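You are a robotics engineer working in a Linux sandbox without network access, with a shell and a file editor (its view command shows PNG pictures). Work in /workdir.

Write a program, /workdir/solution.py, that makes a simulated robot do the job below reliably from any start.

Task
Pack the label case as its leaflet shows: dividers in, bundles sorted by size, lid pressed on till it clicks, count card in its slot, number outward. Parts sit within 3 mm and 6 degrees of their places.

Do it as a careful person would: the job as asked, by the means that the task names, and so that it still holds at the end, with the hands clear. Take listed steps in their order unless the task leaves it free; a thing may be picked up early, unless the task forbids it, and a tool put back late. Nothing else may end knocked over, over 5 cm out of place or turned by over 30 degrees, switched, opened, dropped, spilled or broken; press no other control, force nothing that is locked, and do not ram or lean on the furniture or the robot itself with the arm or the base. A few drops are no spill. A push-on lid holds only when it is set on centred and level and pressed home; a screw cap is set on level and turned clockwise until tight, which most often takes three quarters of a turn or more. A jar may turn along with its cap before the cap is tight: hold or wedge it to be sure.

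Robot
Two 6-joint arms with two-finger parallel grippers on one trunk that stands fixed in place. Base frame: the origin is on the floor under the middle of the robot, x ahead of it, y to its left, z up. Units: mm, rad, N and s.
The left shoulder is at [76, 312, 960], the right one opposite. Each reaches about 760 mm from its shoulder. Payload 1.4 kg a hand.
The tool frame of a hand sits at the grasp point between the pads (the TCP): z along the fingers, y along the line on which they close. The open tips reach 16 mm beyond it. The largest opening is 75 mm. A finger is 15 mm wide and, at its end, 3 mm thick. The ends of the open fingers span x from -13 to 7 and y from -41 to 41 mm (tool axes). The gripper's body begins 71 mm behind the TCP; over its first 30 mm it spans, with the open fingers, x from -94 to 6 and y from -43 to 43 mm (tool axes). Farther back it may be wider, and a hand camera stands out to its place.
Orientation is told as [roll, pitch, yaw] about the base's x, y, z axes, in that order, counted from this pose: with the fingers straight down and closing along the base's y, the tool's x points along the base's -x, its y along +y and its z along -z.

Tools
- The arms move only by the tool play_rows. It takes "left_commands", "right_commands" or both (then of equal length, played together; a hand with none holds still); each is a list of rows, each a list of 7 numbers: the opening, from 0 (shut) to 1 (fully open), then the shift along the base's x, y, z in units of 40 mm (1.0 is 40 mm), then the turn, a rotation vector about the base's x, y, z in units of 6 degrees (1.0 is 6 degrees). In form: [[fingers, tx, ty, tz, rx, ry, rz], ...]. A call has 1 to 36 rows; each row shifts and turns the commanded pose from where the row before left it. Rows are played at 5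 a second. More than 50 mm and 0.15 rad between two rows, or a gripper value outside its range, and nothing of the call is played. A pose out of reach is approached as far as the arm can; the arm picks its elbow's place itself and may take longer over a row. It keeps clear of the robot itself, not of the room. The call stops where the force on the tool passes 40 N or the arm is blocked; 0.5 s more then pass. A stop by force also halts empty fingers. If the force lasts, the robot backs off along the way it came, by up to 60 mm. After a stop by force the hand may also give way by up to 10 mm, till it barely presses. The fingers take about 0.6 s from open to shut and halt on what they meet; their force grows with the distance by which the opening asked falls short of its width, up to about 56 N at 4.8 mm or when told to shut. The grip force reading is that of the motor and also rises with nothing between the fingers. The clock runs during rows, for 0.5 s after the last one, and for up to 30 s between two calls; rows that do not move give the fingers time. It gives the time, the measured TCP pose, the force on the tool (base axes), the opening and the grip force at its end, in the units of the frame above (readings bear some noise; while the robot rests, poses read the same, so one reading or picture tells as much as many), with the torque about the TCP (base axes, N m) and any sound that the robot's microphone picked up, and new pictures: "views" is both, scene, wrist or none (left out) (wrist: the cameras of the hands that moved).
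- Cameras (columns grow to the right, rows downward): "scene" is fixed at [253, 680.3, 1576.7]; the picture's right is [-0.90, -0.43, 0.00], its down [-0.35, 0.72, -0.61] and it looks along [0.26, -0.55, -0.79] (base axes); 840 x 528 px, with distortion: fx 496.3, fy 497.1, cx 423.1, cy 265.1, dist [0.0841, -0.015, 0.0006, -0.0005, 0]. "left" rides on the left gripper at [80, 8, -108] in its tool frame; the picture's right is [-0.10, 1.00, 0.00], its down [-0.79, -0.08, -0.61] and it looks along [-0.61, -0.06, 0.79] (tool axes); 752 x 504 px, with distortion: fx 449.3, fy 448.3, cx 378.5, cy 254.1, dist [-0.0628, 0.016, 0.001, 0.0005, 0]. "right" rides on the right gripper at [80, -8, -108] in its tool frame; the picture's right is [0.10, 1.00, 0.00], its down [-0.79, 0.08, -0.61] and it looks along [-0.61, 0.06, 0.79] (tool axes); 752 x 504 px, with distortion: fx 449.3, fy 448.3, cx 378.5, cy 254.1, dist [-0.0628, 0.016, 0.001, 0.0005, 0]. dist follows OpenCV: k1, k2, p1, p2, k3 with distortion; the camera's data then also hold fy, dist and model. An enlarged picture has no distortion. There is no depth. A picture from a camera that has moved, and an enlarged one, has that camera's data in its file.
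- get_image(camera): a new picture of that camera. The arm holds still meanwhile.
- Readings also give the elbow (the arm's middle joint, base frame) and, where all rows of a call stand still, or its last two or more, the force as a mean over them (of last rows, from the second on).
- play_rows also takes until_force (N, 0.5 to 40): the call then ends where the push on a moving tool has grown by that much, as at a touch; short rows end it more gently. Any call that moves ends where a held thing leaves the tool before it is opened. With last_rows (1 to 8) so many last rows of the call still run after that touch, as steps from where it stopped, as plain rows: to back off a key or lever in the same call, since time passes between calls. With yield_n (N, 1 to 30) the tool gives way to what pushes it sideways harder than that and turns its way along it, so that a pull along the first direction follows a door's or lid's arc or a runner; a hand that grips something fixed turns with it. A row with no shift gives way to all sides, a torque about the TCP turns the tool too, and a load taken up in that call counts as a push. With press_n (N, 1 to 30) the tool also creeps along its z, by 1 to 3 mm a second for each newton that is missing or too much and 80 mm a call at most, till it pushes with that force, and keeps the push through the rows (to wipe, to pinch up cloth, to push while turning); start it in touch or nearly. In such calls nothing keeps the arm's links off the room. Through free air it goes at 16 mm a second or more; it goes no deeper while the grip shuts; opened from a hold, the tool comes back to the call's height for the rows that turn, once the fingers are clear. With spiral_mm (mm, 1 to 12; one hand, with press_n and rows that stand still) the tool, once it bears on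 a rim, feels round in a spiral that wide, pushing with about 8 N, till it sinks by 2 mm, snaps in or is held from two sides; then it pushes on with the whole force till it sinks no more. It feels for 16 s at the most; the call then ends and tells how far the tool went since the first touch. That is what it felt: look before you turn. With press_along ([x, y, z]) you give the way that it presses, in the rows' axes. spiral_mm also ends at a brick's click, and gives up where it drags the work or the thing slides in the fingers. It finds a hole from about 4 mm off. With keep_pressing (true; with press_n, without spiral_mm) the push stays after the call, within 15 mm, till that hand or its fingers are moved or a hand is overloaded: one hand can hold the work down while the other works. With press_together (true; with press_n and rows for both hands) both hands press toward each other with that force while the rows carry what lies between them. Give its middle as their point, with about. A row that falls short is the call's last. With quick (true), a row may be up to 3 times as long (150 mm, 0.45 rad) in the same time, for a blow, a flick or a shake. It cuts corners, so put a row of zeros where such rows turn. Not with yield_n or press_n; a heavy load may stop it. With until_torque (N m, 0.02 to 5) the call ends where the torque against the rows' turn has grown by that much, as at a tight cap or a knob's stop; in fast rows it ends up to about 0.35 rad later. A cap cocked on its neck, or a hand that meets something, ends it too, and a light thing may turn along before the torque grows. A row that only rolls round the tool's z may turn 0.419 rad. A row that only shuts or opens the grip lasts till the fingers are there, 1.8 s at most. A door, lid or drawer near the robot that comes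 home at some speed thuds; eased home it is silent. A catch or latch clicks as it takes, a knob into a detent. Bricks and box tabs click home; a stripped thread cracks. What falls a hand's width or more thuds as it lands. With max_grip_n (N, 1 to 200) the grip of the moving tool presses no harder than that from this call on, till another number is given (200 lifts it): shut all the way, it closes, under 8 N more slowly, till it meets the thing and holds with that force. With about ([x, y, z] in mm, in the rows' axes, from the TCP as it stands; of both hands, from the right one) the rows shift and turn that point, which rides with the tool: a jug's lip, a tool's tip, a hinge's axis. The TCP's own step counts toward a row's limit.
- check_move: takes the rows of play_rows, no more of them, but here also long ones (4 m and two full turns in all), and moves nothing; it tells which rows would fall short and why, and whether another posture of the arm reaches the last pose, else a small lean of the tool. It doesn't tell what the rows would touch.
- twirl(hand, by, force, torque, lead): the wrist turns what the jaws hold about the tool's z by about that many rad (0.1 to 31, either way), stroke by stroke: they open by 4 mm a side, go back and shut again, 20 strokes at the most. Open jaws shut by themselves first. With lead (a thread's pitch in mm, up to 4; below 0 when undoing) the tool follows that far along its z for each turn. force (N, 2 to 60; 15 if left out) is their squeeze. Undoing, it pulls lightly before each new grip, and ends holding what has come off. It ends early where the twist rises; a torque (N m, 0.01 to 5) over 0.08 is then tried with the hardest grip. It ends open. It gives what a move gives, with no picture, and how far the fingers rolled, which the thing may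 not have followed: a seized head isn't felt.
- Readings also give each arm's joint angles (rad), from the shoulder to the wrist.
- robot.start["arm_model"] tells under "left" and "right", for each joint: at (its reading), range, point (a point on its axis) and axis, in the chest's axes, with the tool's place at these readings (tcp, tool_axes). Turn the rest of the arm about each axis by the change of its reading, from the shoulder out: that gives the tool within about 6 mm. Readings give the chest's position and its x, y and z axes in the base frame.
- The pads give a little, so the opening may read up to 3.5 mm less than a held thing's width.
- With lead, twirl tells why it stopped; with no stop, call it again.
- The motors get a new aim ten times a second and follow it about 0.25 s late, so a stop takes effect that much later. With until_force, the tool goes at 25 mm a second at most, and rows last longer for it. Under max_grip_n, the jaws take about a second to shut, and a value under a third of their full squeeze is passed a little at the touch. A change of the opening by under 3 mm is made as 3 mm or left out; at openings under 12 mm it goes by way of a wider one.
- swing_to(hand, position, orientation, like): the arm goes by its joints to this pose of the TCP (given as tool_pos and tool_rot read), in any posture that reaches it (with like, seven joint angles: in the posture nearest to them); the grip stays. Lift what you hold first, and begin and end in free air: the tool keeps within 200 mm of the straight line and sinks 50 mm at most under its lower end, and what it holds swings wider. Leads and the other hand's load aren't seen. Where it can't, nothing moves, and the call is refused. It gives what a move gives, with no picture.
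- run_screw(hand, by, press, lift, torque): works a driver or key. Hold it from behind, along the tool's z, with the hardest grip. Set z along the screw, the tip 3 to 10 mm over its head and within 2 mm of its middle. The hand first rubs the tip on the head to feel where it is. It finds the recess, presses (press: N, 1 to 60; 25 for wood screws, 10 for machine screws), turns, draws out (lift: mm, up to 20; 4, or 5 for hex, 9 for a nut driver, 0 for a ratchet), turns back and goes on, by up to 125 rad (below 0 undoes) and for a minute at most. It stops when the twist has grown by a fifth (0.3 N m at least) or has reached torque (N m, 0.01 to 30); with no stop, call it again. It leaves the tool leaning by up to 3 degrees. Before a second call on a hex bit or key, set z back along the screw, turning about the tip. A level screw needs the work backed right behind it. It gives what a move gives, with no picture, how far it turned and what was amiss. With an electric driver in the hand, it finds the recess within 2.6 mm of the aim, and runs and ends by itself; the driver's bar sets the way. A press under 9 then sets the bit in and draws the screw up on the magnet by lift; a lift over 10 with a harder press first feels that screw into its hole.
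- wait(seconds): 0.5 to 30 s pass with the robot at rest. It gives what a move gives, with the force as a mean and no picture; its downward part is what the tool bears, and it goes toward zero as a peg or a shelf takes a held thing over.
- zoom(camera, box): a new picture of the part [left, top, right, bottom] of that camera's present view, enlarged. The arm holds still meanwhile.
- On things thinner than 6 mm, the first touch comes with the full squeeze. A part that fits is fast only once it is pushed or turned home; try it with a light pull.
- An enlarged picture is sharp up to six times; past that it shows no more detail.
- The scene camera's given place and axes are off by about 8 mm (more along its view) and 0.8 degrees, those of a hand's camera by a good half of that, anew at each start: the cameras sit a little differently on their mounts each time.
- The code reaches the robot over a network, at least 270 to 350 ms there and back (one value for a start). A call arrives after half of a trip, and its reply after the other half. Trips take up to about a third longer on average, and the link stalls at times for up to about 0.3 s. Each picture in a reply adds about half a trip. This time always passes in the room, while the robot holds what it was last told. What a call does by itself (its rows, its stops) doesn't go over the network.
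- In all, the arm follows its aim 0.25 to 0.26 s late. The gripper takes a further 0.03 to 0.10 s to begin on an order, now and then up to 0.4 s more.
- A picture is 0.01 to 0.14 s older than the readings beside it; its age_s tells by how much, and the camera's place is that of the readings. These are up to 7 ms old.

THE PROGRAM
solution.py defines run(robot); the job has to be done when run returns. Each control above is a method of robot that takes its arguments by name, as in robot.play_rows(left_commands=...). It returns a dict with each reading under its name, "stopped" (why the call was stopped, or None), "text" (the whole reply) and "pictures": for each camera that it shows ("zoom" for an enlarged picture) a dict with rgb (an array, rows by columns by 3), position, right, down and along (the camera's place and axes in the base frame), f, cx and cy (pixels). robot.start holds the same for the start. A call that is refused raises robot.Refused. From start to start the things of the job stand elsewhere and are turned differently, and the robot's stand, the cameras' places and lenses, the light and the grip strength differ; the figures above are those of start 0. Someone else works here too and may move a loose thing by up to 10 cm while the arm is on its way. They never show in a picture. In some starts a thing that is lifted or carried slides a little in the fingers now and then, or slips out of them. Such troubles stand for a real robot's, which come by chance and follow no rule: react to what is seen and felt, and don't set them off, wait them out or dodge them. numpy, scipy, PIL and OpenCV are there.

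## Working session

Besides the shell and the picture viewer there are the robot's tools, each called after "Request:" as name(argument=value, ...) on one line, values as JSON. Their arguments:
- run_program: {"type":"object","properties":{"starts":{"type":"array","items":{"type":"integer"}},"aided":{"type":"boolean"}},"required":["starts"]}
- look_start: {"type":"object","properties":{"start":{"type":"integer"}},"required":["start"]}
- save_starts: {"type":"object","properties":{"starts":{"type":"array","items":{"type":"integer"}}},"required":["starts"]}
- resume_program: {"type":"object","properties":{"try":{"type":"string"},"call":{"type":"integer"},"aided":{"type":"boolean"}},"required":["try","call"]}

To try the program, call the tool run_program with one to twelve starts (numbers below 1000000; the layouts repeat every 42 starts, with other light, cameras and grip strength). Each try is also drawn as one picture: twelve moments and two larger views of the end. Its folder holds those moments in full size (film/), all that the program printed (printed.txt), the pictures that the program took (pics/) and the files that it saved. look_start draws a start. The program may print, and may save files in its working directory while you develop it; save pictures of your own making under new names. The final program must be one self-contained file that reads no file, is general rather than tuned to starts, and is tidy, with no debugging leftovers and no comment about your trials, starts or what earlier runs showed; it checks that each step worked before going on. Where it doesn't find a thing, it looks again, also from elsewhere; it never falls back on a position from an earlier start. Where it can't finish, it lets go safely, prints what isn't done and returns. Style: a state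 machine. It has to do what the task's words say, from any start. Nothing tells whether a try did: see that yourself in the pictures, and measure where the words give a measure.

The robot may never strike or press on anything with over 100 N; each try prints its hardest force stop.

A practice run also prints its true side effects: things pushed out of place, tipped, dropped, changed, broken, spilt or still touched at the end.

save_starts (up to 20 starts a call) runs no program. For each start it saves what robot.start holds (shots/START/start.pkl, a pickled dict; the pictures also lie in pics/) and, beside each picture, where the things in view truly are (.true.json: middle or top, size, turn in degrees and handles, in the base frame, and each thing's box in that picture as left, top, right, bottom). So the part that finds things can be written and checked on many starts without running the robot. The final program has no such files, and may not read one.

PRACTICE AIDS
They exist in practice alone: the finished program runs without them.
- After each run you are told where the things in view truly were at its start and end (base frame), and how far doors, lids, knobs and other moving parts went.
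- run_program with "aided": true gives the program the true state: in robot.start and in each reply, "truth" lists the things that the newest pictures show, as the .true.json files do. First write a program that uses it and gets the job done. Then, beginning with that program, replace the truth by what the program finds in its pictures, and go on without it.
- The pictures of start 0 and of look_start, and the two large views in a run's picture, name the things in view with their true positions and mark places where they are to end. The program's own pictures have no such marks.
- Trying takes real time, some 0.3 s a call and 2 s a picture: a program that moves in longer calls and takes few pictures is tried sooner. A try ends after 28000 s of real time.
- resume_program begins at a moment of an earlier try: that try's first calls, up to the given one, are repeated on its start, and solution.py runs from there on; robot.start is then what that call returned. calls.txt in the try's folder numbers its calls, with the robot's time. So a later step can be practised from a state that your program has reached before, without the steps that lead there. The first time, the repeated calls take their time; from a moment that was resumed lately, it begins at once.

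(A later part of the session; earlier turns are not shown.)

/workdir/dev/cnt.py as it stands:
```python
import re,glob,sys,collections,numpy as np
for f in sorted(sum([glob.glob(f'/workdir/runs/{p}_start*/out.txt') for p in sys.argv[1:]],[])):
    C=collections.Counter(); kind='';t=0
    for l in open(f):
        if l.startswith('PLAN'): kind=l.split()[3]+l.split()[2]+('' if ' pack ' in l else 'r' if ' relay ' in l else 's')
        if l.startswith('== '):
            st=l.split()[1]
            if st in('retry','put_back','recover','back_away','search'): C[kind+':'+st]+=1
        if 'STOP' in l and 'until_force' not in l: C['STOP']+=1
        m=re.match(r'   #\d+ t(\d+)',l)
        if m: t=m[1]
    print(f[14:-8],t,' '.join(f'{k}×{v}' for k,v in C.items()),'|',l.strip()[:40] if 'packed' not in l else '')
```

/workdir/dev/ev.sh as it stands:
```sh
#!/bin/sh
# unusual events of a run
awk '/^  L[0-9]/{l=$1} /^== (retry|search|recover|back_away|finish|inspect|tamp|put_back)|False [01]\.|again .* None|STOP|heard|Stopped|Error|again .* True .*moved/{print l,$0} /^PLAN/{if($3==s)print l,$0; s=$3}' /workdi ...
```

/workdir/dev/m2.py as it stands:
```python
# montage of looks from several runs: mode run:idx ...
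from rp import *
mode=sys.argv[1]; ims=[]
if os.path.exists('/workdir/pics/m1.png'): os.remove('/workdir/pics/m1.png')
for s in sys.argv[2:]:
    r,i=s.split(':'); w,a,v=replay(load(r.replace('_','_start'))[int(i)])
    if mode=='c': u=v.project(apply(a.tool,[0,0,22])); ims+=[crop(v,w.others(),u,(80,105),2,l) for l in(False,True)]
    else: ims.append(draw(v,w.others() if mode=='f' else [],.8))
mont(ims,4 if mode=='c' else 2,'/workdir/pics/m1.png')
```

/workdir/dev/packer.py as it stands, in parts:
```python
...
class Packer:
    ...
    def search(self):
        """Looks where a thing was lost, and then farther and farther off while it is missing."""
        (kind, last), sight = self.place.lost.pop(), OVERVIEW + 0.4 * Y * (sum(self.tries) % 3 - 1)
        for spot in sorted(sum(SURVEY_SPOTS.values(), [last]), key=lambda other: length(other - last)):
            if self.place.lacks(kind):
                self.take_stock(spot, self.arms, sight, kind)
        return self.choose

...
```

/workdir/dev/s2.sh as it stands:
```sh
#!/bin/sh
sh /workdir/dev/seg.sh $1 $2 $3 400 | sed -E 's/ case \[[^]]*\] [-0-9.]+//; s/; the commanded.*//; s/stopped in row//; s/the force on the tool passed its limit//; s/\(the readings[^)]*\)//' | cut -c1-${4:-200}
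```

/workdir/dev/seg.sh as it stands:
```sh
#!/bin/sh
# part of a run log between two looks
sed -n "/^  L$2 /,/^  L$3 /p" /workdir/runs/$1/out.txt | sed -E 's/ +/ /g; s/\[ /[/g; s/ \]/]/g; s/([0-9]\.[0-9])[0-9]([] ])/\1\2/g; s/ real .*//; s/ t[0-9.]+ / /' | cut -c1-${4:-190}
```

```bash
cd /workdir/dev; python cnt.py 028; sh ev.sh 028_start264 110 | head -90
```

```text
028_start246 802 :search×6 | 
028_start247 758 :search×7 | 
028_start248 760 :search×7 xxxl7:back_away×1 xxxl7:search×1 | 
028_start249 778 :search×7 | 
028_start250 888 :search×6 divider1:back_away×1 xxl6:retry×2 xxl6:put_back×1 xxxl10:retry×1 xxxl10:put_back×1 | 
028_start251 744 :search×7 xl2:search×1 | 
028_start252 816 :search×6 xxl6:put_back×1 xxxl8:search×1 | 
028_start254 1017 :search×6 case0s:search×1 divider0r:retry×6 divider1:retry×1 xxl6:back_away×1 | 
028_start255 729 :search×7 xxl6:search×1 | 
028_start257 880 :search×6 divider0:retry×1 divider1r:retry×1 | 
028_start264 1509 :search×6 divider0r:back_away×1 divider0r:retry×16 divider0r:put_back×1 divider0:search×4 card12:retry×4 | 
028_start282 933 :search×6 divider0r:retry×1 xxl6:put_back×1 card12:retry×1 | 
L8 again cloth False 0.00/90 at [-313 -193 3] [89 -9 91] moved [0 0 0] [0 0 0] 
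L8 == search #21 
L8 PLAN step 0 lid at [-119 47 12] left w 56 gap 7 slide cost -31 grip [0 -24 0] skew 0
L10 PLAN step 0 case at [-0 1 0] left w 3 gap 7 slide cost 3 grip [0 -42 0] skew 0
L12 PLAN step 0 divider at [-33 245 13] left w 2 gap 7 relay cost 17 grip [0 -33 0] skew 20
L13 == back_away #58 
L14 PLAN step 0 divider at [-33 245 13] left w 2 gap 7 relay cost 18 grip [0 -30 180] skew 20
L21 == retry #85 
L26 == retry #101 
L32 == retry #118 
L35 == retry #129 
L38 == retry #140 
L43 == retry #155 
L46 == retry #166 
L52 == retry #179 
L52 == put_back #180 
L55 == retry #190 
L60 == retry #205 
L66 == retry #218 
L70 == retry #231 
L75 == retry #246 
L81 == retry #259 
L86 == retry #274 
L93 == retry #293 
L93 #294 t473 l n11 g0 d [-0 0 -52 ] w 2 11  {'until_force': 12} STOP  7 (left hand): the force on the tool ch
L94 PLAN step 0 divider at [-48 103 22] left w 2 gap 7 pack cost 5 grip [0 -51 180] skew 0
L95 == search #301 
L96 == search #303 
L97 == search #305 
L98 == search #307 
L99 PLAN step 0 divider at [-49 106 25] left w 2 gap 7 pack cost 5 grip [0 -51 180] skew 0
L105 PLAN step 1 divider at [22 245 13] left w 46 gap 7 relay cost 27 grip [0 -45 -90] skew 0
L106 again divider None 1.00/14 at [22 245 13 ] [0 0 90] ERR [0 0 0]
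L111 PLAN step 1 divider at [-33 245 13] left w 2 gap 7 pack cost 15 grip [0 -30 180] skew 20
L154 PLAN step 5 xxl at [-208 -224 12] left w 27 gap 7 pack cost 2 grip [0 -39 0] skew 0
L167 PLAN step 6 xxl at [-196 255 14] left w 44 gap 7 relay cost 8 grip [0 -60 90] skew 0
L172 PLAN step 6 xxl at [-198 256 12] left w 27 gap 7 pack cost 3 grip [0 -39 180] skew 0
L221 == inspect #696 
L228 #721 t1214 l n15 g0 d [0 0 0] w 55 52  {'press_n': 26, 'press_along': [0, 0, -1]} EXTRA {'heard': 'snap'}
L232 PLAN step 12 card at [-88 245 20] left w 2 gap 7 pack cost 3 grip [0 -21 180] skew 6
L234 == retry #751 
L236 == retry #756 
L238 == retry #761 
L240 == retry #766 
L252 again cloth None 0.77/13 at [-16 64 15] [88 -0 91] moved [0 0 0] [0 0 0] 
L253 again cloth False 0.00/51 at [-16 63 15] [88 -0 91] moved [0 0 0] [0 0 0] 
L254 again cloth False 0.00/62 at [-17 92 17 ] [90 -0 90] moved [0 0 0] [0 0 0] 
L254 == inspect #814 
L257 PLAN step 12 card at [-105 -144 24] right w 2 gap 7 pack cost 1 grip [0 18 180] skew 0
L270 again cloth False 0.00/41 at [-11 86 16] [81 -2 91] moved [0 0 0] [0 0 0] 
L270 == inspect #876 
L271 == finish #878 
```

```bash
cd /workdir/dev; sh s2.sh 028_start264 15 33 190 | grep -v '^   #' | cut -c1-200; echo; sh s2.sh 028_start264 232 242 190 | cut -c1-190
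```

```text
 L15 #63 tool [-49.0 252.6 64.4] lag 3.5 b0.54/481 c0.88/333
 again divider True 0.84/68 at [-32.6 245. 13.] [0. 0. 90.] moved [0. 0. 0.] [0. 0. 0.] ERR [0. 0. 0.]
== grasp #63
 #64 l n2 g16 d [4.1 -2.0 -4.8] w 18.0 0.1 F [1.9, 0.3, 0.4] 
 #65 l n1 g16 d [-0.2 -0.1 -0.9] w 18.0 0.1 F [-1.2, 0.1, 0.5] 
 #66 l n1 g16 d [-0.2 -0.2 -0.8] w 18.0 0.0 F [-8.0, -1.1, 1.1] 
 #67 l n4 g16 d [7.1 -0.1 -20.7] w 18.0 0.0 F [1.8, 0.0, 0.6] {'until_force': 15} 
 #68 l n1 g16 d [0.5 -0.0 -0.4] w 18.0 0.1 F [2.1, 0.8, 0.7] {'until_force': 15} 
 #69 l n1 g16 d [0.3 -0.0 -0.4] w 18.0 0.1 F [-5.9, -0.9, 1.4] {'until_force': 15} 
 #70 l n2 g0 d [0. 0. 0.] w 2.9 12.3 F [0.4, 0.4, 0.2] {'max_grip_n': 9} 
 #71 l n5 g0 d [-3.7 -0.4 17.3] w 2.2 9.1 F [-7.5, -0.8, 0.6] 
 #72 l n5 g0 d [1.2 0.0 18.2] w 2.2 8.4 F [3.6, 0.6, -1.5] 
 #73 l n2 g0 d [0. 0. 0.] w 2.2 9.3 F [7.5, 0.7, -1.5] {'max_grip_n': 200} 
== carry #73
 #74 l n19 g0 d [-15.8 -142.9 1.2] w 2.5 9.2 F [-7.1, 1.7, 3.4] 
 L16 #75 tool [-50.2 101.4 79.6] lag -0.2 b0.12/193 c0.27/370 b0.34/175 c0.27/358 c0.78/599 c0.78/599 c0.78/599 h0.55/75 h0.67/69 off [7.1 -2.3 39.4] [0.0 -1.9 0.3] slide [1.8 0.2 2.2] 0.1 E
== set_down #75
 #76 l n6 g0 d [-4.6 2.1 -23.] w 2.2 8.6 F [-0.7, 0.2, 0.2] 
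 L17 #77 tool [-62.2 107.0 51.8] lag 0.0 b0.74/228 c0.49/590 c0.80/548 c0.80/548 h0.64/70 h0.73/66 off [-6. 3.4 11.5] [0.2 0.8 0.4] slide [1.8 0.3 2.2] 0.1 ERR [1.7 0.5 2.5]
 #78 l n2 g0 d [5.9 -3.2 4.1] w 2.2 8.4 F [2.8, -1.0, -0.8] 
 L18 #79 tool [-57.2 105.8 54.7] lag -0.6 b0.77/213 c0.96/525 h0.58/73 h0.72/64 off [-0.7 2.1 14.4] [0.1 0.5 0.3] slide [1.7 0.2 2.2] 0.1 ERR [3. 0.2 2.5]
 #80 l n1 g0 d [-0.0 -2.5 0.7] w 2.2 9.1 F [1.3, -0.3, -0.5] 
 L19 #81 tool [-57.1 103.5 54.7] lag -1.0 b0.78/203 c0.97/531 h0.59/73 h0.69/71 off [-0.7 -0.2 14.4] [0.1 0.4 0.1] slide [1.8 0.2 2.2] 0.1 ERR [3. -0.2 2.5]
 #82 l n1 g0 d [0.2 -0.3 0.3] w 2.2 8.1 F [-4.6, 1.0, 0.2] 
 L20 #83 tool [-55.6 102.8 55.5] lag -0.6 b0.78/198 c0.96/525 h0.56/73 h0.65/71 off [1.0 -0.9 15.2] [0.0 -0.0 -0.1] slide [1.7 0.1 2.2] 0.1 ERR [2.8 0.1 2.3]
 #84 l n1 g0 d [-0.5 0.6 0.1] w 2.2 8.9 F [-1.2, 0.2, 0.7] 
 L21 #85 tool [-57.3 103.3 53.8] lag -1.4 b0.78/201 c0.97/535 h0.59/73 h0.68/71 off [-0.8 -0.4 13.5] [0.1 0.2 -0.1] slide [1.8 0.2 2.2] 0.1 ERR [2.9 -0.4 1.5]
== retry #85
 #86 l n3 g0 d [-0.5 -0.7 13.5] w 2.2 8.9 F [0.7, -1.2, -1.6] 
== carry #86
 #87 l n4 g0 d [0.9 0.2 4.1] w 2.2 8.6 F [-5.1, 1.7, -0.3] 
 L22 #88 tool [-56.1 102.8 73.4] lag 0.5 b0.78/215 c0.97/441 h0.65/71 h0.74/70 off [0.8 -0.8 33.3] [0.3 -0.4 -0.0] slide [1.6 0.2 2.1] 0.2 ERR [2.6 0.2 2.3]
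== set_down #88
 #89 l n5 g0 d [-0.0 0.3 -16.6] w 2.2 9.1 F [4.9, -1.6, 0.3] 
 L23 #90 tool [-56.8 102.7 57.2] lag 0.7 b0.80/196 c0.96/528 h0.55/73 h0.63/71 off [-0.3 -1.0 17.] [0.0 0.1 -0.2] slide [1.7 0.1 2.2] 0.1 ERR [2.4 -0. 2.]
 #91 l n1 g0 d [0.0 1.1 -0.3] w 2.2 7.7 F [5.7, -2.6, 0.2] 
 L24 #92 tool [-57.0 102.8 56.5] lag 0.4 b0.79/196 c0.96/532 h0.53/73 h0.65/71 off [-0.4 -0.9 16.3] [0.0 0.1 -0.2] slide [1.7 0.1 2.2] 0.1 ERR [2.3 0.1 2.3]
 #93 l n1 g0 d [0.2 0.8 -0.0] w 2.2 8.6 F [0.6, 0.4, -0.1] 
 L25 #94 tool [-56.9 103.3 56.6] lag 0.0 b0.77/199 c0.96/530 h0.58/73 h0.65/71 off [-0.3 -0.4 16.3] [0.0 0.1 -0.1] slide [1.8 0.1 2.2] 0.1 ERR [2.4 0.6 2.3]
 #95 l n1 g0 d [0.1 0.4 -3.1] w 2.2 8.7 F [-0.2, -0.7, -0.2] 
 #96 l n1 g0 d [-0.0 0.0 -3.1] w 2.2 9.2 F [0.5, -0.2, 0.2] 
 #97 l n1 g0 d [-0.0 0.0 -3.0] w 2.2 8.5 F [-8.3, 1.3, 1.2] 
 #98 l n1 g0 d [-0.0 0.0 -3.0] w 2.2 8.8 F [-0.2, -0.3, 4.7] 
 #99 l n15 g0 d [-0. -0. 0.] w 2.2 8.7 F [-4.6, 0.9, 1.3] 
 #100 l n1 g0 d [-0.0 0.0 -2.9] w 2.2 8.6 F [-1.9, 0.6, 5.8] 
 L26 #101 tool [-53.3 104.3 47.2] lag 4.7 b0.79/180 c0.96/537 h0.59/54 h0.67/52 off [3.5 0.4 7.0] [0.0 -0.7 -0.1] slide [1.8 0.2 2.2] 0.1 ERR [2.3 0.5 1.1]
== retry #101
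 #102 l n4 g0 d [2.0 -0.8 19.6] w 2.2 8.8 F [-5.2, 1.5, -0.1] 
== carry #102
 #103 l n4 g0 d [-3.3 -0.6 10.7] w 2.2 9.0 F [-0.3, 1.1, -0.2] 
 L27 #104 tool [-57.8 105.6 71.6] lag 0.7 b0.75/223 c0.96/483 h0.67/73 h0.74/70 off [-1.1 1.8 31.4] [-0.0 0.0 -0.0] slide [1.7 0.1 2.2] 0.1 ERR [1.6 -0.2 1.4]
== set_down #104
 #105 l n4 g0 d [0.8 -0.3 -14.8] w 2.2 8.8 F [-0.6, -0.2, 0.6] 
 L28 #106 tool [-55.7 104.8 57.9] lag 1.1 b0.79/207 c0.97/506 h0.70/73 h0.75/73 off [0.9 1.0 17.7] [-0.1 -0.0 0.0] slide [1.7 0.1 2.2] 0.1 ERR [1.7 0. 1.8]
 #107 l n1 g0 d [-0.5 -0.9 -0.7] w 2.2 9.1 F [-2.1, 0.3, 0.9] 
 L29 #108 tool [-55.5 104.5 57.8] lag 1.2 b0.78/202 c0.96/513 h0.74/73 h0.74/73 off [1.2 0.6 17.6] [-0.1 -0.1 0.0] slide [1.7 0.1 2.2] 0.1 ERR [2. -0.3 1.7]
 #109 l n1 g0 d [-0.5 -0.4 -0.5] w 2.2 8.6 F [-1.7, 0.7, 1.0] 
 L30 #110 tool [-55.5 104.4 57.6] lag 1.2 b0.79/202 c0.96/514 h0.73/73 h0.74/72 off [1.1 0.6 17.4] [-0.1 -0.1 0.0] slide [1.7 0.1 2.2] 0.1 ERR [1.9 0.6 1.5]
 #111 l n1 g0 d [-0.3 -0.1 -0.3] w 2.2 9.2 F [0.8, -0.2, 0.6] 
 L31 #112 tool [-56.2 103.7 55.6] lag -0.1 b0.78/200 c0.96/529 h0.67/73 h0.73/71 off [0.3 -0.0 15.4] [0.0 0.2 -0.0] slide [1.7 0.1 2.2] 0.1 ERR [2.1 -0. 1.5]
 #113 l n1 g0 d [0.0 0.1 -3.1] w 2.2 8.7 F [-7.4, 2.5, 0.0] 
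 #114 l n1 g0 d [-0.0 0.0 -3.1] w 2.2 8.3 F [-1.4, 1.0, 1.2] 
 #115 l n1 g0 d [-0.0 0.0 -2.9] w 2.2 8.5 F [-0.3, 0.4, 1.7] 
 #116 l n1 g0 d [-0.0 0.0 -2.9] w 2.2 8.5 F [-0.7, 0.2, 4.5] 
 #117 l n1 g0 d [-0.0 0.0 -2.9] w 2.2 8.5 F [-8.2, 2.6, 7.0] 
 L32 #118 tool [-55.6 102.9 47.7] lag 5.4 b0.79/186 c0.96/547 h0.48/62 h0.73/64 off [1.2 -0.6 7.5] [0.6 -0.6 -0.0] slide [1.8 0.3 2.2] 0.1 ERR [2. 0.4 1.6]
== retry #118
 #119 l n4 g0 d [0.0 -0.5 20.3] w 2.2 9.1 F [-2.6, 0.8, -1.3] 
== carry #119
 #120 l n4 g0 d [-0.6 0.9 10.6] w 2.2 8.8 F [7.7, -1.9, 0.4] 
 L33 #121 tool [-58.6 101.4 70.1] lag -0.4 b0.79/210 c0.96/492 h0.42/71 h0.60/65 off [-1.8 -2.3 30.1] [0.3 -0.0 -0.1] slide [1.5 0.2 2.1] 0.2 ERR [2.9 -0.3 1.1]

 L232 #743 tool [-196.9 64.7 149.0] lag -1.2 b0.67/331 c0.78/410
== choose #743
== present_slot #743
== choose #743
== present_slot #743
== choose #743
PLAN step 12 card at [-88. 245. 20.] left w 2.0 gap 7.0 pack cost 3.8 grip [0. -21. 180.] skew 6 target [-52. -116. 24.] [-4. 0. 90.]
== approach #743
 #744 l n20 g16 d [100.7 181.3 -76.6] w 16.2 0.1 F [0.6, 0.3, 0.7] 
 L233 #745 tool [-96.7 251.8 73.3] lag 1.0 b0.67/580 c0.84/87
 again card True 0.82/51 at [-87.6 245. 20.] [0. 0. 90.] moved [0. 0. 0.] [0. 0. 0.] ERR [6. -2. 0.]
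== grasp #745
 #746 l n2 g16 d [4.5 -2.5 -6.9] w 16.2 0.1 F [1.6, 0.2, 0.4] 
 #747 l n4 g16 d [2.1 -0.2 -22.0] w 16.2 0.2 F [-4.4, -0.4, 1.0] {'until_force': 15} 
 #748 l n2 g0 d [0. 0. 0.] w 1.1 52.8 F [2.9, 0.5, 2.3] {'max_grip_n': 200} 
 #749 l n3 g0 d [-4.6 -0.4 16.4] w 0.7 53.1 F [6.5, 0.9, -0.7] 
== carry #749
 #750 l n15 g0 d [-76.5 -291.4 17.8] w 0.7 53.2 F [-5.1, 3.5, -1.1] 
 L234 #751 tool [-179.4 -56.1 78.3] lag -1.7 b0.52/86 c0.00/80 h0.97/35 h0.97/37 off [-6.1 -2.8 32.0] [-0.1 0.5 0.5] slide [-0.2 0.0 -1.2] -0.2 ERR [8.5 -10.4 18.]
== insert #751
== retry #751
 #752 l n3 g0 d [-2.7 -1.5 13.2] w 0.7 52.8 F [3.4, -1.8, -0.3] 
 #753 l n15 g0 d [-20.0 117.0 47.9] w 0.7 53.2 F [3.0, -1.2, -0.3] 
 L235 #754 tool [-191.3 65.1 139.3] lag 0.1 b0.52/421 c0.79/428 h1.00/35 h1.00/34 off [-17.5 122.5 92.8] [1.4 7.1 89.3] slide [-0.3 0.0 -1.2] -0.2 ERR [6.4 -2.8 2.8]
== carry #754
 #755 l n15 g0 d [24.3 -109.6 -61.9] w 0.7 53.6 F [-4.9, 2.7, -0.1] 
 L236 #756 tool [-165.8 -47.1 78.2] lag 1.1 b0.94/94 c0.37/93 h0.92/36 h0.97/36 off [8.6 6.8 32.0] [-0.1 -0.5 0.9] slide [-0.2 0.0 -1.2] -0.2 ERR [3.6 -3.5 1.]
== insert #756
== retry #756
 #757 l n3 g0 d [0.9 0.8 16.0] w 0.7 52.9 F [7.2, -4.0, -0.7] 
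 #758 l n15 g0 d [-27.6 102.1 48.5] w 0.7 52.5 F [1.7, -0.4, -0.1] 
 L237 #759 tool [-193.4 58.4 140.1] lag -1.4 b0.56/420 c0.78/428 h1.00/35 h0.97/35 off [-19.8 115.5 93.6] [1.0 7.9 90.2] slide [-0.3 0.0 -1.2] -0.3 ERR [6.2 -2.7 2.6]
== carry #759
 #760 l n15 g0 d [24.3 -104.4 -64.1] w 0.7 53.0 F [5.0, -3.0, -0.2] 
 L238 #761 tool [-168.7 -50.3 77.3] lag 0.5 b0.94/93 c0.16/70 h1.00/36 h1.00/34 off [5.5 3.6 31.1] [0.1 -0.2 0.7] slide [-0.3 0.0 -1.2] -0.2 ERR [3.5 -3.6 1.1]
== insert #761
== retry #761
 #762 l n3 g0 d [-0.1 -0.6 15.4] w 0.7 53.0 F [0.8, -0.3, -0.5] 
 #763 l n15 g0 d [-24.6 105.7 49.2] w 0.7 52.7 F [-2.9, 1.2, -1.0] 
 L239 #764 tool [-193.8 59.3 141.3] lag -0.6 b0.55/420 c0.78/423 h1.00/35 h0.97/36 off [-20.3 116.5 94.8] [1.0 7.8 90.0] slide [-0.3 0.0 -1.2] -0.3 ERR [6.9 -1.8 2.8]
== carry #764
 #765 l n15 g0 d [24.4 -105.4 -64.4] w 0.7 52.5 F [-5.8, 3.8, -0.9] 
 L240 #766 tool [-169.5 -49.5 77.1] lag 0.9 b0.94/93 c0.08/92 h0.94/36 h0.94/34 off [4.4 4.5 30.9] [0.1 -0.0 0.5] slide [-0.3 0.0 -1.2] -0.3 ERR [3.7 -3.8 1.9]
== insert #766
== retry #766
 #767 l n3 g0 d [-0.4 0.1 15.8] w 0.7 52.6 F [1.2, -0.5, -1.0] 
 #768 l n15 g0 d [-23.9 105.2 49.7] w 0.7 52.8 F [0.5, -0.8, -0.3] 
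 L241 #769 tool [-193.7 59.1 142.2] lag 0.1 b0.55/422 c0.79/424 h1.00/35 h0.97/36 off [-20.2 116.4 95.7] [1.0 7.2 90.3] slide [-0.2 0.0 -1.2] -0.3 ERR [7.1 -1.9 2.7]
== carry #769
 #770 l n15 g0 d [23.9 -105.9 -64.5] w 0.7 53.3 F [-5.7, 3.3, 0.9] 
 L242 #771 tool [-168.7 -50.8 80.8] lag 3.0 b0.96/93 c0.51/89 h1.00/36 h1.00/34 off [0.8 4.7 34.6] [-0.1 -0.1 -0.0] slide [-0.3 0.0 -1.2] -0.3 ERR [4.5 -3.2 1.6]
```

```bash
cd /workdir/dev; python m2.py f 028_264:234 028_264:238 028_264:242 028_264:16; sh s2.sh 028_start264 242 258 190 | grep -v '^ #' | cut -c1-190
```

```text
 L242 #771 tool [-168.7 -50.8 80.8] lag 3.0 b0.96/93 c0.51/89 h1.00/36 h1.00/34 off [0.8 4.7 34.6] [-0.1 -0.1 -0.0] slide [-0.3 0.0 -1.2] -0.3 ERR [4.5 -3.2 1.6]
== insert #771
 L243 #773 tool [-170.6 -56.3 62.7] lag 0.7 b0.88/85 c0.64/83 h0.75/36 h0.68/34 off [4.2 -0.2 16.4] [-0.2 0.0 0.1] slide [-0.3 0.0 -1.2] -0.3 ERR [4.5 -3.8 2.4]
 L244 #775 tool [-176.2 -57.3 60.8] lag 0.2 b0.90/83 c0.79/97 h0.89/36 h0.89/35 off [-2.1 -1.8 14.6] [-0.1 0.3 0.6] slide [-0.3 0.0 -1.2] -0.2 ERR [4.8 -3.8 1.6]
 L245 #777 tool [-175.6 -56.6 63.1] lag 1.1 b0.93/83 c0.73/93 h0.92/36 h0.91/35 off [-1.7 -1.7 16.8] [-0.1 0.3 0.1] slide [-0.3 0.0 -1.2] -0.3 ERR [5.4 -2.1 1.8]
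 L246 #779 tool [-176.0 -55.2 60.1] lag -0.7 b0.90/82 c0.69/103 h0.86/36 h0.86/35 off [-1.9 -0.4 13.9] [-0.0 -0.1 -0.0] slide [-0.3 0.0 -1.2] -0.2 ERR [5.2 -2.6 1.9]
 L247 #781 tool [-175.6 -55.2 61.3] lag 0.3 b0.90/82 c0.69/102 h0.83/36 h0.86/35 off [-1.6 -0.3 15.1] [-0.0 -0.0 0.0] slide [-0.3 0.0 -1.2] -0.2 ERR [5.6 -2.6 2.1]
 L248 #789 tool [-174.0 -54.5 48.3] lag 1.9 b0.94/72 c0.73/111 h0.57/28 h0.59/29 off [0.0 1.1 2.1] [-0.1 -0.3 -0.0] slide [-0.2 0.0 -1.2] -0.3 ERR [5.2 -2.9 2.1]
== release #789
== verify #792
 L249 #794 tool [-205.9 -59.2 99.0] lag 0.6 b0.88/78 c0.90/278
 again card True 0.67/42 at [-173.3 -58.1 23.9] [-0. -0. 90.] moved [-2.3 -0.0 -0.0] [0. -0.1 0.4] ERR [4.2 -3.1 -0.1]
== choose #794
== return_case #794
PLAN step -1 lid at [-119. 58. 20.] left w 56.0 gap 7.0 slide cost 2.3 grip [0. -54. 0.] skew 0 target [0. 0. 20.] [0. 0. -0.]
== approach #794
 L250 #796 tool [-127.5 54.8 87.7] lag 0.6 b0.79/128 c0.00/0
== grasp #796
== slide #801
 L251 #808 tool [-108.9 33.4 125.2] lag -0.2 b1.00/79 c0.80/322
 new cloth [-16.7 63.4 15.9] [88. -0. 91.] False 
 new cloth [-17.4 91.6 17.9] [90. -0. 90.] False 
== choose #808
== identify #808
 L252 #810 tool [-81.3 66.6 97.9] lag 1.5 b0.60/203 c0.83/328
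 again cloth None 0.77/13 at [-16.6 64.1 15.9] [88. -0. 91.] moved [0. 0. 0.] [0. 0. 0.] 
 again cloth None 0.77/13 at [-16.6 64.1 15.9] [88. -0. 91.] moved [0. 0. 0.] [0. 0. 0.] 
 L253 #812 tool [-71.9 99.2 95.7] lag 0.5 b0.92/91 c0.76/422
 again cloth False 0.00/51 at [-16.6 63.9 15.9] [88. -0. 91.] moved [0. 0. 0.] [0. 0. 0.] 
== choose #812
== identify #812
 L254 #814 tool [-80.4 97.5 97.3] lag -0.0 b0.52/279 c0.82/269
 again cloth False 0.00/62 at [-17.5 92.2 17.9] [90. -0. 90.] moved [0. 0. 0.] [0. 0. 0.] 
== choose #814
== return_case #814
== choose #814
== return_case #814
== choose #814
== inspect #814
 L255 #816 tool [-109.3 33.7 114.7] lag -0.1 b0.92/74 c0.83/343
 again lid True 0.70/239 at [-1.7 -0.4 20.0] [0. -0. 0.] moved [0.2 0.2 -0.1] [0.1 -0. 0.3] ERR [6.8 -5.4 -1.]
 again card True 0.74/42 at [-52.3 -118.3 22.4] [1. -9. 91.] moved [0.3 -1.4 -1.5] [8.6 0.9 0.6] ERR [6.3 -6.3 -1.5]
== choose #816
== present_slot #816
PLAN step 12 lid at [-2. -0. 20.] left w 56.0 gap 7.0 slide cost 6.2 grip [0. -54. 0.] skew 0 target [-60. -30. 20.] [0. -0. 0.]
== approach #816
 L256 #818 tool [-11.6 -0.4 87.0] lag 0.5 b0.00/0 c0.00/0 b0.00/0 c0.00/0
== grasp #818
== slide #821
 L257 #828 tool [-154.5 0.8 133.2] lag -1.1 b1.00/73 c0.80/328
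== choose #828
== present_slot #828
== choose #828
== present_slot #828
== choose #828
PLAN step 12 card at [-105. -144. 24.] right w 2.0 gap 7.0 pack cost 1.0 grip [0. 18. 180.] skew 0 target [-51. -116. 24.] [0. 0. 90.]
== approach #828
 L258 #831 tool [-104.8 -151.1 79.8] lag 1.5 b1.00/121 c0.91/99
```

View /workdir/pics/m1.png

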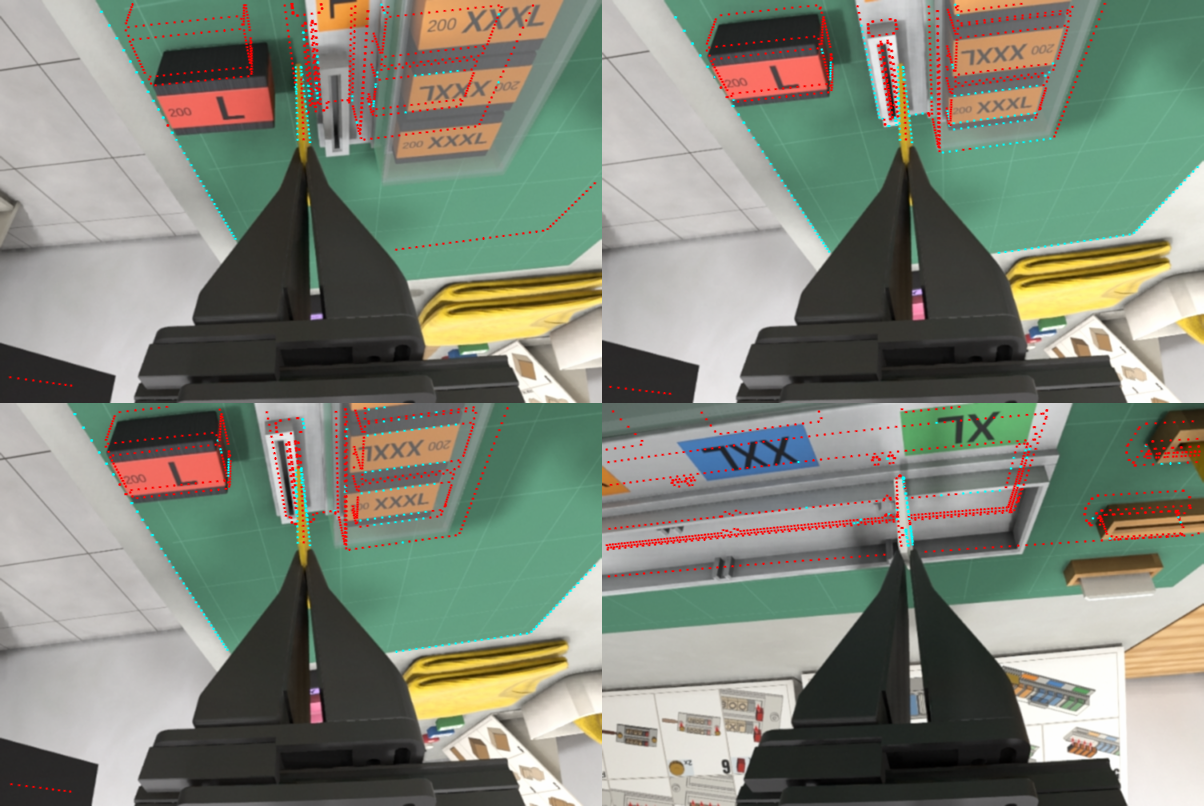

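```bash
cd /workdir/dev; cat > v1.py <<'E'
import re,glob,sys
n=0
for f in sorted(glob.glob('/workdir/runs/02[458]_start*/out.txt')):
    st=''
    for l in open(f):
        if l.startswith('== '): st=l.split()[1]
        if l.startswith('PLAN'): k=l.split()[3]
        m=re.match(r'  (L\d+) ',l)
        if m:
            n+=1; fs=re.findall(r' ([bcs])(\d\.\d+)/(\d+)',l); fs=[(a,float(b),int(c)) for a,b,c in fs if a!='s']
            if len(fs)<2: continue
            (_,bs,bc),(_,cs,cc)=fs[:2]
            if cc>50 and cs<=(0.42 if st in('carry','insert') and k=='lid' else .5) or (len(fs)>2 and bc+cc>0): print(f[14:-8].replace('start',''),m[1],st,' '.join(f'{a}{b}/{c}' for a,b,c in fs[:5]))
print(n)
E
python v1.py
```

```text
024_109 L146 approach b0.72/604 c0.5/103
024_87 L33 approach b1.0/27 c0.0/0 b1.0/27 c0.0/0
024_87 L34 approach b0.96/27 c0.0/0 b0.96/27 c0.0/0
024_88 L126 verify b1.0/96 c0.25/494 c0.34/200 c0.29/229 c0.28/262
024_90 L61 insert b0.0/49 c0.17/822 b1.0/53 c0.92/721
024_90 L62 insert b0.0/54 c0.16/593 b1.0/51 c0.94/661
024_90 L63 insert b0.0/50 c0.17/792 b0.89/53 c0.94/642
024_90 L64 insert b0.0/49 c0.16/570 b1.0/47 c0.91/684
024_90 L65 carry b0.12/112 c0.0/0 b1.0/106 c0.0/0
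024_90 L159 slide b0.61/468 c0.37/393 c0.64/797 c0.64/797 c0.64/797
024_90 L161 carry b0.97/79 c0.17/112
024_92 L153 approach b0.89/9 c0.0/0 b1.0/9 c0.0/0
024_94 L57 set_down b0.97/150 c0.49/71 c0.05/527 c0.06/456
024_98 L129 insert b0.92/77 c0.47/774 c0.15/696 c0.14/716 c0.14/709
024_98 L133 insert b1.0/87 c0.48/644 c0.42/663 c0.39/668 c0.42/665
024_98 L140 insert b1.0/88 c0.48/657 c0.44/658 c0.45/673 c0.44/656
024_98 L142 verify b1.0/112 c0.23/610 c0.15/369 c0.4/509 c0.08/653
025_100 L33 approach b0.77/405 c0.45/266 c0.08/630 c0.05/883 c0.06/480
025_100 L76 approach b1.0/159 c0.26/89
025_100 L120 verify b1.0/98 c0.49/605 c0.69/616 c0.05/661 c0.07/707
025_101 L130 verify b1.0/97 c0.29/456 c0.37/145 c0.17/323 c0.32/250
025_103 L112 slide b0.72/318 c0.47/212 c0.64/599 c0.64/598 c0.34/626
025_126 L34 set_down b0.34/115 c0.0/0 b0.27/112 c0.0/0
025_126 L35 set_down b0.31/104 c0.0/0 b0.26/99 c0.0/0
025_126 L40 set_down b0.35/119 c0.0/0 b0.29/112 c0.0/0
025_126 L41 set_down b0.35/117 c0.0/0 b0.22/118 c0.0/0
025_126 L42 set_down b0.3/106 c0.0/0 b0.2/115 c0.0/0
025_144 L125 approach b0.42/38 c0.0/0 b0.42/38 c0.0/0
025_179 L112 set_down b0.7/233 c0.39/51 c0.09/799 c0.09/792 c0.03/444
028_248 L20 approach b0.88/26 c0.0/0 b0.81/27 c0.0/0
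028_249 L125 approach b1.0/8 c1.0/8 b1.0/8 c1.0/8
028_255 L120 approach b0.0/0 c1.0/24 b0.0/0 c1.0/24
028_264 L16 carry b0.12/193 c0.27/370 b0.34/175 c0.27/358 c0.78/599
028_264 L17 set_down b0.74/228 c0.49/590 c0.8/548 c0.8/548
028_264 L114 insert b0.05/243 c0.23/518 b0.6/221 c0.95/517
028_264 L153 set_down b0.94/108 c0.31/52
028_264 L213 approach b0.67/268 c0.46/381 c0.28/123 c0.22/130 c0.29/180
028_264 L234 carry b0.52/86 c0.0/80
028_264 L236 carry b0.94/94 c0.37/93
028_264 L238 carry b0.94/93 c0.16/70
028_264 L240 carry b0.94/93 c0.08/92
028_282 L159 slide b0.81/269 c0.46/200 c0.58/541 c0.57/541 c0.57/541
028_282 L171 approach b0.97/75 c0.42/269
5439
```

```bash
cd /workdir/dev; sh s2.sh 028_start250 62 74 220 | cut -c1-220
```

```text
 L62 #196 tool [-4.4 27.9 96.4] lag 0.9 b1.00/65 c0.97/221
 again xxl True 1.00/90 at [0.1 28.8 16.] [0. -0. -0.] moved [0.4 -0.0 0.] [0.1 -0.1 -0.3] ERR [-0.3 0.9 0.]
== choose #196
PLAN step 6 xxl at [-26. -262. 12.] right w 27.8 gap 7.0 pack cost 5.0 grip [0. -54. 0.] skew 0 target [0. -0. 16.] [0. 0. -0.]
== approach #196
 #197 l n22 g75 d [-319.4 460.5 103.9] w 74.9 0.0 F [-1.1, 0.1, -0.2] 
 #198 r n19 g42 d [301.5 313.2 -151.7] w 42.1 0.1 F [-1.3, -0.1, 1.2] 
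 L63 #199 tool [-33.9 -261.0 61.8] lag 0.0 b1.00/57 c0.88/111
 again xxl True 0.91/141 at [-25.2 -262.1 11.8] [-0. 0. 2.] moved [0.9 -0.2 -0.1] [-0.1 0. 0.1] ERR [1.4 -0.2 -0.2]
== grasp #199
 #200 r n2 g42 d [0.6 -0.2 -9.0] w 42.1 0.0 F [-1.9, -0.1, 1.1] 
 #201 r n4 g42 d [0.0 -0.2 -22.2] w 42.1 0.1 F [-1.9, 0.4, 0.5] {'until_force': 15} 
 #202 r n2 g0 d [0. 0. 0.] w 27.0 30.7 F [0.6, -0.9, -0.4] {'max_grip_n': 35} 
 #203 r n4 g0 d [0.8 -0.3 18.8] w 27.0 31.0 F [3.3, 0.2, -2.1] 
== carry #203
 #204 r n13 g0 d [22.7 262.4 20.1] w 27.0 30.9 F [5.4, 4.2, -1.9] 
 L64 #205 tool [-13.6 -4.7 66.6] lag -0.2 b0.00/0 c0.96/367 h0.86/106 h0.88/105 off [-3.7 -3.4 30.6] [-0.1 0.3 0.4] slide [1.1 -0.0 0.0] 0.1 ERR [-1.2 -1.7 -0.3]
== insert #205
 #206 r n1 g0 d [2.7 0.3 -0.9] w 27.0 30.9 F [0.3, 1.3, 0.6] 
 L65 #207 tool [-9.5 -3.8 66.9] lag 0.7 b0.00/0 c0.92/361 h0.88/107 h0.87/106 off [0.1 -2.9 31.0] [-0.0 -0.0 -0.1] slide [1.1 -0.0 -0.0] 0.1 ERR [0. -0.9 0.1]
 #208 r n3 g0 d [-0.0 0.1 -9.4] w 27.0 31.2 F [-0.4, -0.4, 0.3] 
 L66 #209 tool [-9.1 -3.3 57.1] lag 0.1 b0.00/0 c0.74/329 h0.82/103 h0.81/103 off [-0.0 -2.6 21.2] [-0.1 0.1 0.1] slide [1.2 0.0 -0.0] 0.1 ERR [-0.7 -0.4 0.3]
 #210 r n2 g0 d [-0.3 2.1 -4.2] w 27.0 31.2 F [3.5, 4.8, -1.4] 
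 L67 #211 tool [-8.7 -0.4 52.8] lag -0.0 b0.00/0 c0.95/81 h0.68/103 h0.60/94 h0.62/94 h0.71/63 h0.53/108 h0.50/108 h0.47/120 h0.63/95 h0.43/88 h0.70/63 h0.68/66 h0.53/99 h0.75/65 off [3.1 0.7 11.1] [0.0 22.1 -0.0] slide 
== retry #211
 #212 r n3 g0 d [0.7 -0.1 14.9] w 27.0 31.1 F [1.3, -0.7, -2.1] 
== carry #212
== put_back #212
== carry #212
 #213 r n19 g0 d [-40.0 -264.8 -5.5] w 27.0 30.3 F [-11.8, 0.0, 22.1] 
 L68 #214 tool [-45.7 -264.1 67.7] lag 2.4 b1.00/34 c0.64/14 h0.42/125 h0.93/84 off [-3.2 -1.5 35.1] [0.0 -6.4 -0.2] slide [5.6 0.0 3.6] 15.3 ERR [4.1 -0.7 -5.]
== set_down #214
== retry #214
 #215 r n16 g0 d [-1.5 -1.1 -75.7] w 27.0 30.7 F [-2.3, 0.0, 6.7] {'until_force': 12} STOP  2 (right hand):  at 54 N 
== release #215
 #216 r n2 g33 d [0. 0. 0.] w 32.8 0.1 F [-1.1, -0.4, 0.6] EXTRA {'stops so far': '1, the hardest at 54 N'}
 #217 r n3 g33 d [0.3 0.9 15.9] w 32.8 0.1 F [0.6, -0.6, -2.9] EXTRA {'stops so far': '1, the hardest at 54 N'}
 #218 r n2 g33 d [0.2 -0.0 33.4] w 32.8 0.1 F [0.9, 0.0, -2.6] EXTRA {'stops so far': '1, the hardest at 54 N'}
== verify #218
 L69 #219 tool [-45.1 -262.1 115.1] lag -0.5 b0.00/0 c0.00/0 b0.00/0 c0.00/0
 again xxl None 0.00/0 at [-28.4 -263.7 12.] [-0. -0. 2.] moved [0. 0. 0.] [0. 0. 0.] ERR [-2.9 -0.7 0.]
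 #220 r n19 g75 d [-0.4 -36.0 -33.0] w 74.9 0.0 F [-0.2, 0.1, 0.4] EXTRA {'stops so far': '1, the hardest at 54 N'}
 L70 #221 tool [-49.6 -298.0 86.8] lag 0.5 b0.95/196 c0.90/208
 again xxl True 0.96/139 at [-26.4 -262.9 11.9] [-0. -0. 0.] moved [2.0 0.7 -0.0] [-0.1 -0. -1.6] ERR [-0.8 0.1 -0.]
== choose #221
PLAN step 6 xxl at [-26. -263. 12.] right w 27.8 gap 7.0 pack cost 4.2 grip [0. -54. 0.] skew 0 target [0. -0. 16.] [0. 0. 0.]
== approach #221
 #222 r n14 g42 d [13.4 36.1 -22.0] w 41.8 0.0 F [-1.3, 0.6, 0.5] EXTRA {'stops so far': '1, the hardest at 54 N'}
 L71 #223 tool [-35.3 -264.3 59.8] lag -0.5 b1.00/59 c0.86/99
 again xxl True 0.93/139 at [-25.3 -263.3 11.9] [-0. -0. -0.] moved [1.0 -0.3 -0.0] [-0. 0. -0.2] ERR [0.3 -0.3 -0.1]
== grasp #223
 #224 r n2 g42 d [0.7 0.4 -7.6] w 41.8 0.1 F [-1.3, -0.3, 1.9] EXTRA {'stops so far': '1, the hardest at 54 N'}
 #225 r n4 g42 d [-0.2 0.0 -21.8] w 41.8 0.1 F [-0.1, -0.7, 0.9] {'until_force': 15} EXTRA {'stops so far': '1, the hardest at 54 N'}
 #226 r n2 g0 d [0. 0. 0.] w 27.0 31.3 F [-0.2, 0.7, 0.8] {'max_grip_n': 35} EXTRA {'stops so far': '1, the hardest at 54 N'}
 #227 r n3 g0 d [-0.2 0.1 17.2] w 27.0 30.9 F [3.7, 0.8, -3.3] EXTRA {'stops so far': '1, the hardest at 54 N'}
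== carry #227
 #228 r n13 g0 d [25.0 263.5 21.4] w 27.0 31.5 F [-5.1, -5.9, 1.2] EXTRA {'stops so far': '1, the hardest at 54 N'}
 L72 #229 tool [-11.6 -1.8 66.5] lag 0.7 b0.00/0 c0.94/373 h0.86/102 h0.84/103 off [-0.8 -0.6 32.4] [-0.3 0.2 0.0] slide [-1.1 -0.0 0.1] 0.1 ERR [-0.7 -1. -0.5]
== insert #229
 #230 r n1 g0 d [1.0 -1.7 -1.9] w 27.0 31.5 F [0.8, 0.8, -0.6] EXTRA {'stops so far': '1, the hardest at 54 N'}
 L73 #231 tool [-10.9 -3.8 63.9] lag 0.2 b0.00/0 c0.94/347 h0.86/101 h0.86/103 off [-0.3 -2.6 29.8] [-0.2 0.2 -0.0] slide [-1.1 -0.0 0.0] 0.1 ERR [0.1 -0.9 -0.2]
 #232 r n3 g0 d [0.1 0.0 -8.8] w 27.0 31.1 F [-2.2, -1.5, 0.7] EXTRA {'stops so far': '1, the hardest at 54 N'}
 L74 #233 tool [-10.7 -3.9 56.4] lag 1.2 b0.00/0 c0.86/278 h0.82/99 h0.83/100 off [-0.3 -2.8 22.3] [0.1 -0.2 0.0] slide [-1.1 0.0 0.0] 0.1 ERR [-0.7 -1. 0.4]
```

```bash
cd /workdir/dev; cat > v2.py <<'E'
import re,glob,sys
for f in sorted(sum([glob.glob(f'/workdir/runs/{p}_start*/out.txt') for p in sys.argv[1:]],[])):
    cur=None
    for l in list(open(f))+['PLAN x x x skew 0']:
        if l.startswith('PLAN'):
            if cur: print(cur)
            cur=None; k=l.split()[3]; sk=re.search(r'skew (\d+)',l)
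            if k in('xl','xxl','xxxl') and sk and int(sk[1])>0: cur=f[14:-8].replace('start','')+' '+re.sub(r' +',' ',re.search(r'\w+ at.*skew \d+',l)[0])+' |'; n=0
        elif cur:
            m=re.match(r'  (L\d+) ',l); h=re.findall(r' h(\d\.\d+)',l)
            if m and h and n<3: cur+=f' {m[1] if n==0 else ""} {max(h)}'; n+=1
            if l.startswith('== ') and l.split()[1] in('retry','put_back','back_away','recover'): cur+=' '+l.split()[1]
E
python v2.py '02[0-8]' | cut -c1-190
```

```text
021_108 xxxl at [-255. 128. 12.] right w 27.8 gap 7.0 pack cost 2.25 grip [ 0. -6. 0.] skew 6 | back_away
021_111 xl at [-196. -249. 12.] left w 27.8 gap 7.0 pack cost 1.77 grip [0. 0. 0.] skew 6 | L77 0.70  0.67  0.68
023_131 xxxl at [-29. -23. 24.] left w 27.8 gap 7.0 pack cost 7.05 grip [ 0. -42. 0.] skew 11 | L152 0.38  0.42  0.37 retry retry retry retry retry
023_131 xxxl at [-28. -24. 24.] left w 27.8 gap 7.0 pack cost 6.50 grip [ 0. -45. 0.] skew 11 | L206 0.41  0.41  0.41
023_131 xxxl at [-28. -25. 22.] left w 27.8 gap 3.5 relay cost 12.36 grip [ 0. -27. 0.] skew 11 | L230 0.41  0.43  0.44
023_137 xxxl at [-253. 230. 12.] right w 27.8 gap 7.0 pack cost 2.99 grip [ 0. -30. 0.] skew 6 | back_away
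023_137 xxxl at [-181. 237. 12.] right w 27.8 gap 7.0 pack cost 4.07 grip [ 0. -45. 0.] skew 6 | L113 0.87  0.88  0.87
023_143 xxl at [-263. -188. 11.] right w 27.8 gap 7.0 pack cost 5.65 grip [ 0. -33. 0.] skew 11 | back_away
023_151 xxxl at [-235. 37. 6.] left w 27.8 gap 7.0 relay cost 8.71 grip [ 0. -50. 0.] skew 6 | back_away
023_59 xxl at [-263. -188. 10.] right w 27.8 gap 7.0 pack cost 3.95 grip [ 0. -30. 0.] skew 6 | back_away
023_59 xxl at [-263. -187. 11.] right w 27.8 gap 7.0 pack cost 5.75 grip [ 0. -30. 0.] skew 6 | back_away
023_63 xxl at [-0. 27. 21.] left w 27.8 gap 7.0 pack cost 5.26 grip [ 0. -21. 0.] skew 11 |
023_86 xxxl at [-153. 206. 12.] right w 27.8 gap 7.0 pack cost 2.66 grip [ 0. -30. 180.] skew 6 | L130 0.61  0.86  0.92
024_87 xl at [-256. -289. 12.] left w 27.8 gap 7.0 pack cost 4.21 grip [ 0. -45. 180.] skew 6 |
024_87 xl at [-258. -294. 14.] left w 27.8 gap 7.0 pack cost 4.29 grip [ 0. -45. 180.] skew 6 | L35 0.77  0.78  0.74
024_90 xl at [-273. 119. 8.] left w 27.8 gap 7.0 pack cost 2.87 grip [ 0. -15. 0.] skew 6 |
024_90 xl at [-256. -244. 12.] left w 27.8 gap 7.0 pack cost 2.09 grip [ 0. -21. 180.] skew 6 | L37 0.64  0.64  0.92
024_90 xxl at [-145. 312. 12.] left w 27.8 gap 7.0 pack cost 4.12 grip [ 0. -21. 0.] skew 6 | L84 0.75  0.89 retry  0.89 retry put_back
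024_93 xxl at [-268. -174. 9.] left w 27.8 gap 7.0 pack cost 2.34 grip [ 0. -18. 0.] skew 6 | L47 0.73  0.97  0.96
024_93 xxxl at [-225. 176. 12.] right w 27.8 gap 7.0 pack cost 4.51 grip [ 0. -21. 0.] skew 11 | L81 0.44 put_back  0.43 retry  0.41 retry retry retry retry retry retry retry
024_93 xxxl at [-238. 142. 12.] right w 27.8 gap 7.0 pack cost 2.32 grip [ 0. -15. 0.] skew 6 | L108 0.64  0.69  0.69
024_94 xl at [-268. 83. 10.] left w 27.8 gap 7.0 pack cost 2.81 grip [ 0. -27. 0.] skew 6 | back_away
024_94 xl at [-268. 83. 9.] left w 27.8 gap 7.0 pack cost 4.80 grip [ 0. -27. 0.] skew 6 | back_away
024_94 xl at [-268. 86. 10.] left w 27.8 gap 7.0 pack cost 5.23 grip [ 0. -36. 0.] skew 11 | recover
024_94 xxxl at [-168. 189. 12.] right w 27.8 gap 7.0 pack cost 1.79 grip [ 0. -6. 0.] skew 6 | L127 0.82  0.93  0.93
024_96 xxxl at [-263. -103. 11.] right w 27.8 gap 7.0 pack cost 3.80 grip [ 0. -36. 180.] skew 6 | L123 0.73  0.85  0.85
025_101 xxl at [-263. -189. 10.] right w 27.8 gap 7.0 pack cost 5.52 grip [ 0. -30. 0.] skew 11 | back_away
025_101 xxl at [-263. -188. 12.] right w 27.8 gap 7.0 pack cost 5.90 grip [ 0. -33. 0.] skew 6 | back_away
025_103 xxl at [-174. 263. 12.] right w 27.8 gap 7.0 pack cost 3.48 grip [ 0. -30. 0.] skew 6 | L65 0.73  0.80  0.79
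025_106 xl at [-194. -293. 12.] left w 27.8 gap 7.0 pack cost 3.11 grip [ 0. -33. 180.] skew 6 | L31 0.78  0.76  0.79
025_106 xxxl at [-225. 176. 12.] right w 27.8 gap 7.0 pack cost 4.91 grip [ 0. -9. 0.] skew 11 | L96 0.46 put_back  0.44  0.40
025_126 xxl at [ -36. -223. 12.] right w 27.8 gap 7.0 pack cost 4.38 grip [ 0. -39. 180.] skew 6 | L82 0.42 put_back  0.51  0.44
025_128 xxxl at [-153. 206. 12.] right w 27.8 gap 7.0 pack cost 3.03 grip [ 0. -33. 180.] skew 6 | L121 0.59  0.58  0.58
025_144 xxxl at [-263. -93. 11.] left w 27.8 gap 7.0 pack cost 4.73 grip [ 0. -54. 0.] skew 6 | back_away
025_179 xxxl at [-253. 230. 12.] right w 27.8 gap 7.0 pack cost 3.31 grip [ 0. -33. 0.] skew 6 |
025_179 xxxl at [-155. 229. 12.] right w 27.8 gap 7.0 pack cost 3.99 grip [ 0. -48. 0.] skew 6 | L110 0.52 put_back  0.43  0.40
025_179 xxxl at [-178. 224. 12.] right w 27.8 gap 7.0 pack cost 3.58 grip [ 0. -33. 0.] skew 6 | L116 0.61  0.63  0.61
027_240 xxl at [ -2. -263. 12.] right w 27.8 gap 7.0 pack cost 3.59 grip [ 0. -27. 0.] skew 6 | L82 0.56 put_back  0.60  0.58
028_248 xl at [-263. -311. 11.] left w 27.8 gap 7.0 pack cost 2.06 grip [ 0. -18. 0.] skew 6 | L30 0.59  0.56  0.56
028_252 xxl at [ -36. -223. 12.] right w 27.8 gap 7.0 pack cost 4.44 grip [ 0. -39. 180.] skew 6 | L70 0.49 put_back  0.53  0.50
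028_254 xxxl at [-153. 207. 12.] right w 27.8 gap 7.0 pack cost 3.17 grip [ 0. -33. 180.] skew 6 | L149 0.89  0.87  0.87
028_255 xl at [-256. -289. 12.] left w 27.8 gap 7.0 pack cost 4.11 grip [ 0. -45. 180.] skew 6 | L32 0.71  0.76  0.80
028_282 xxl at [ -2. -264. 12.] right w 27.8 gap 7.0 pack cost 3.52 grip [ 0. -27. 0.] skew 6 | L82 0.54 put_back  0.58  0.54
```

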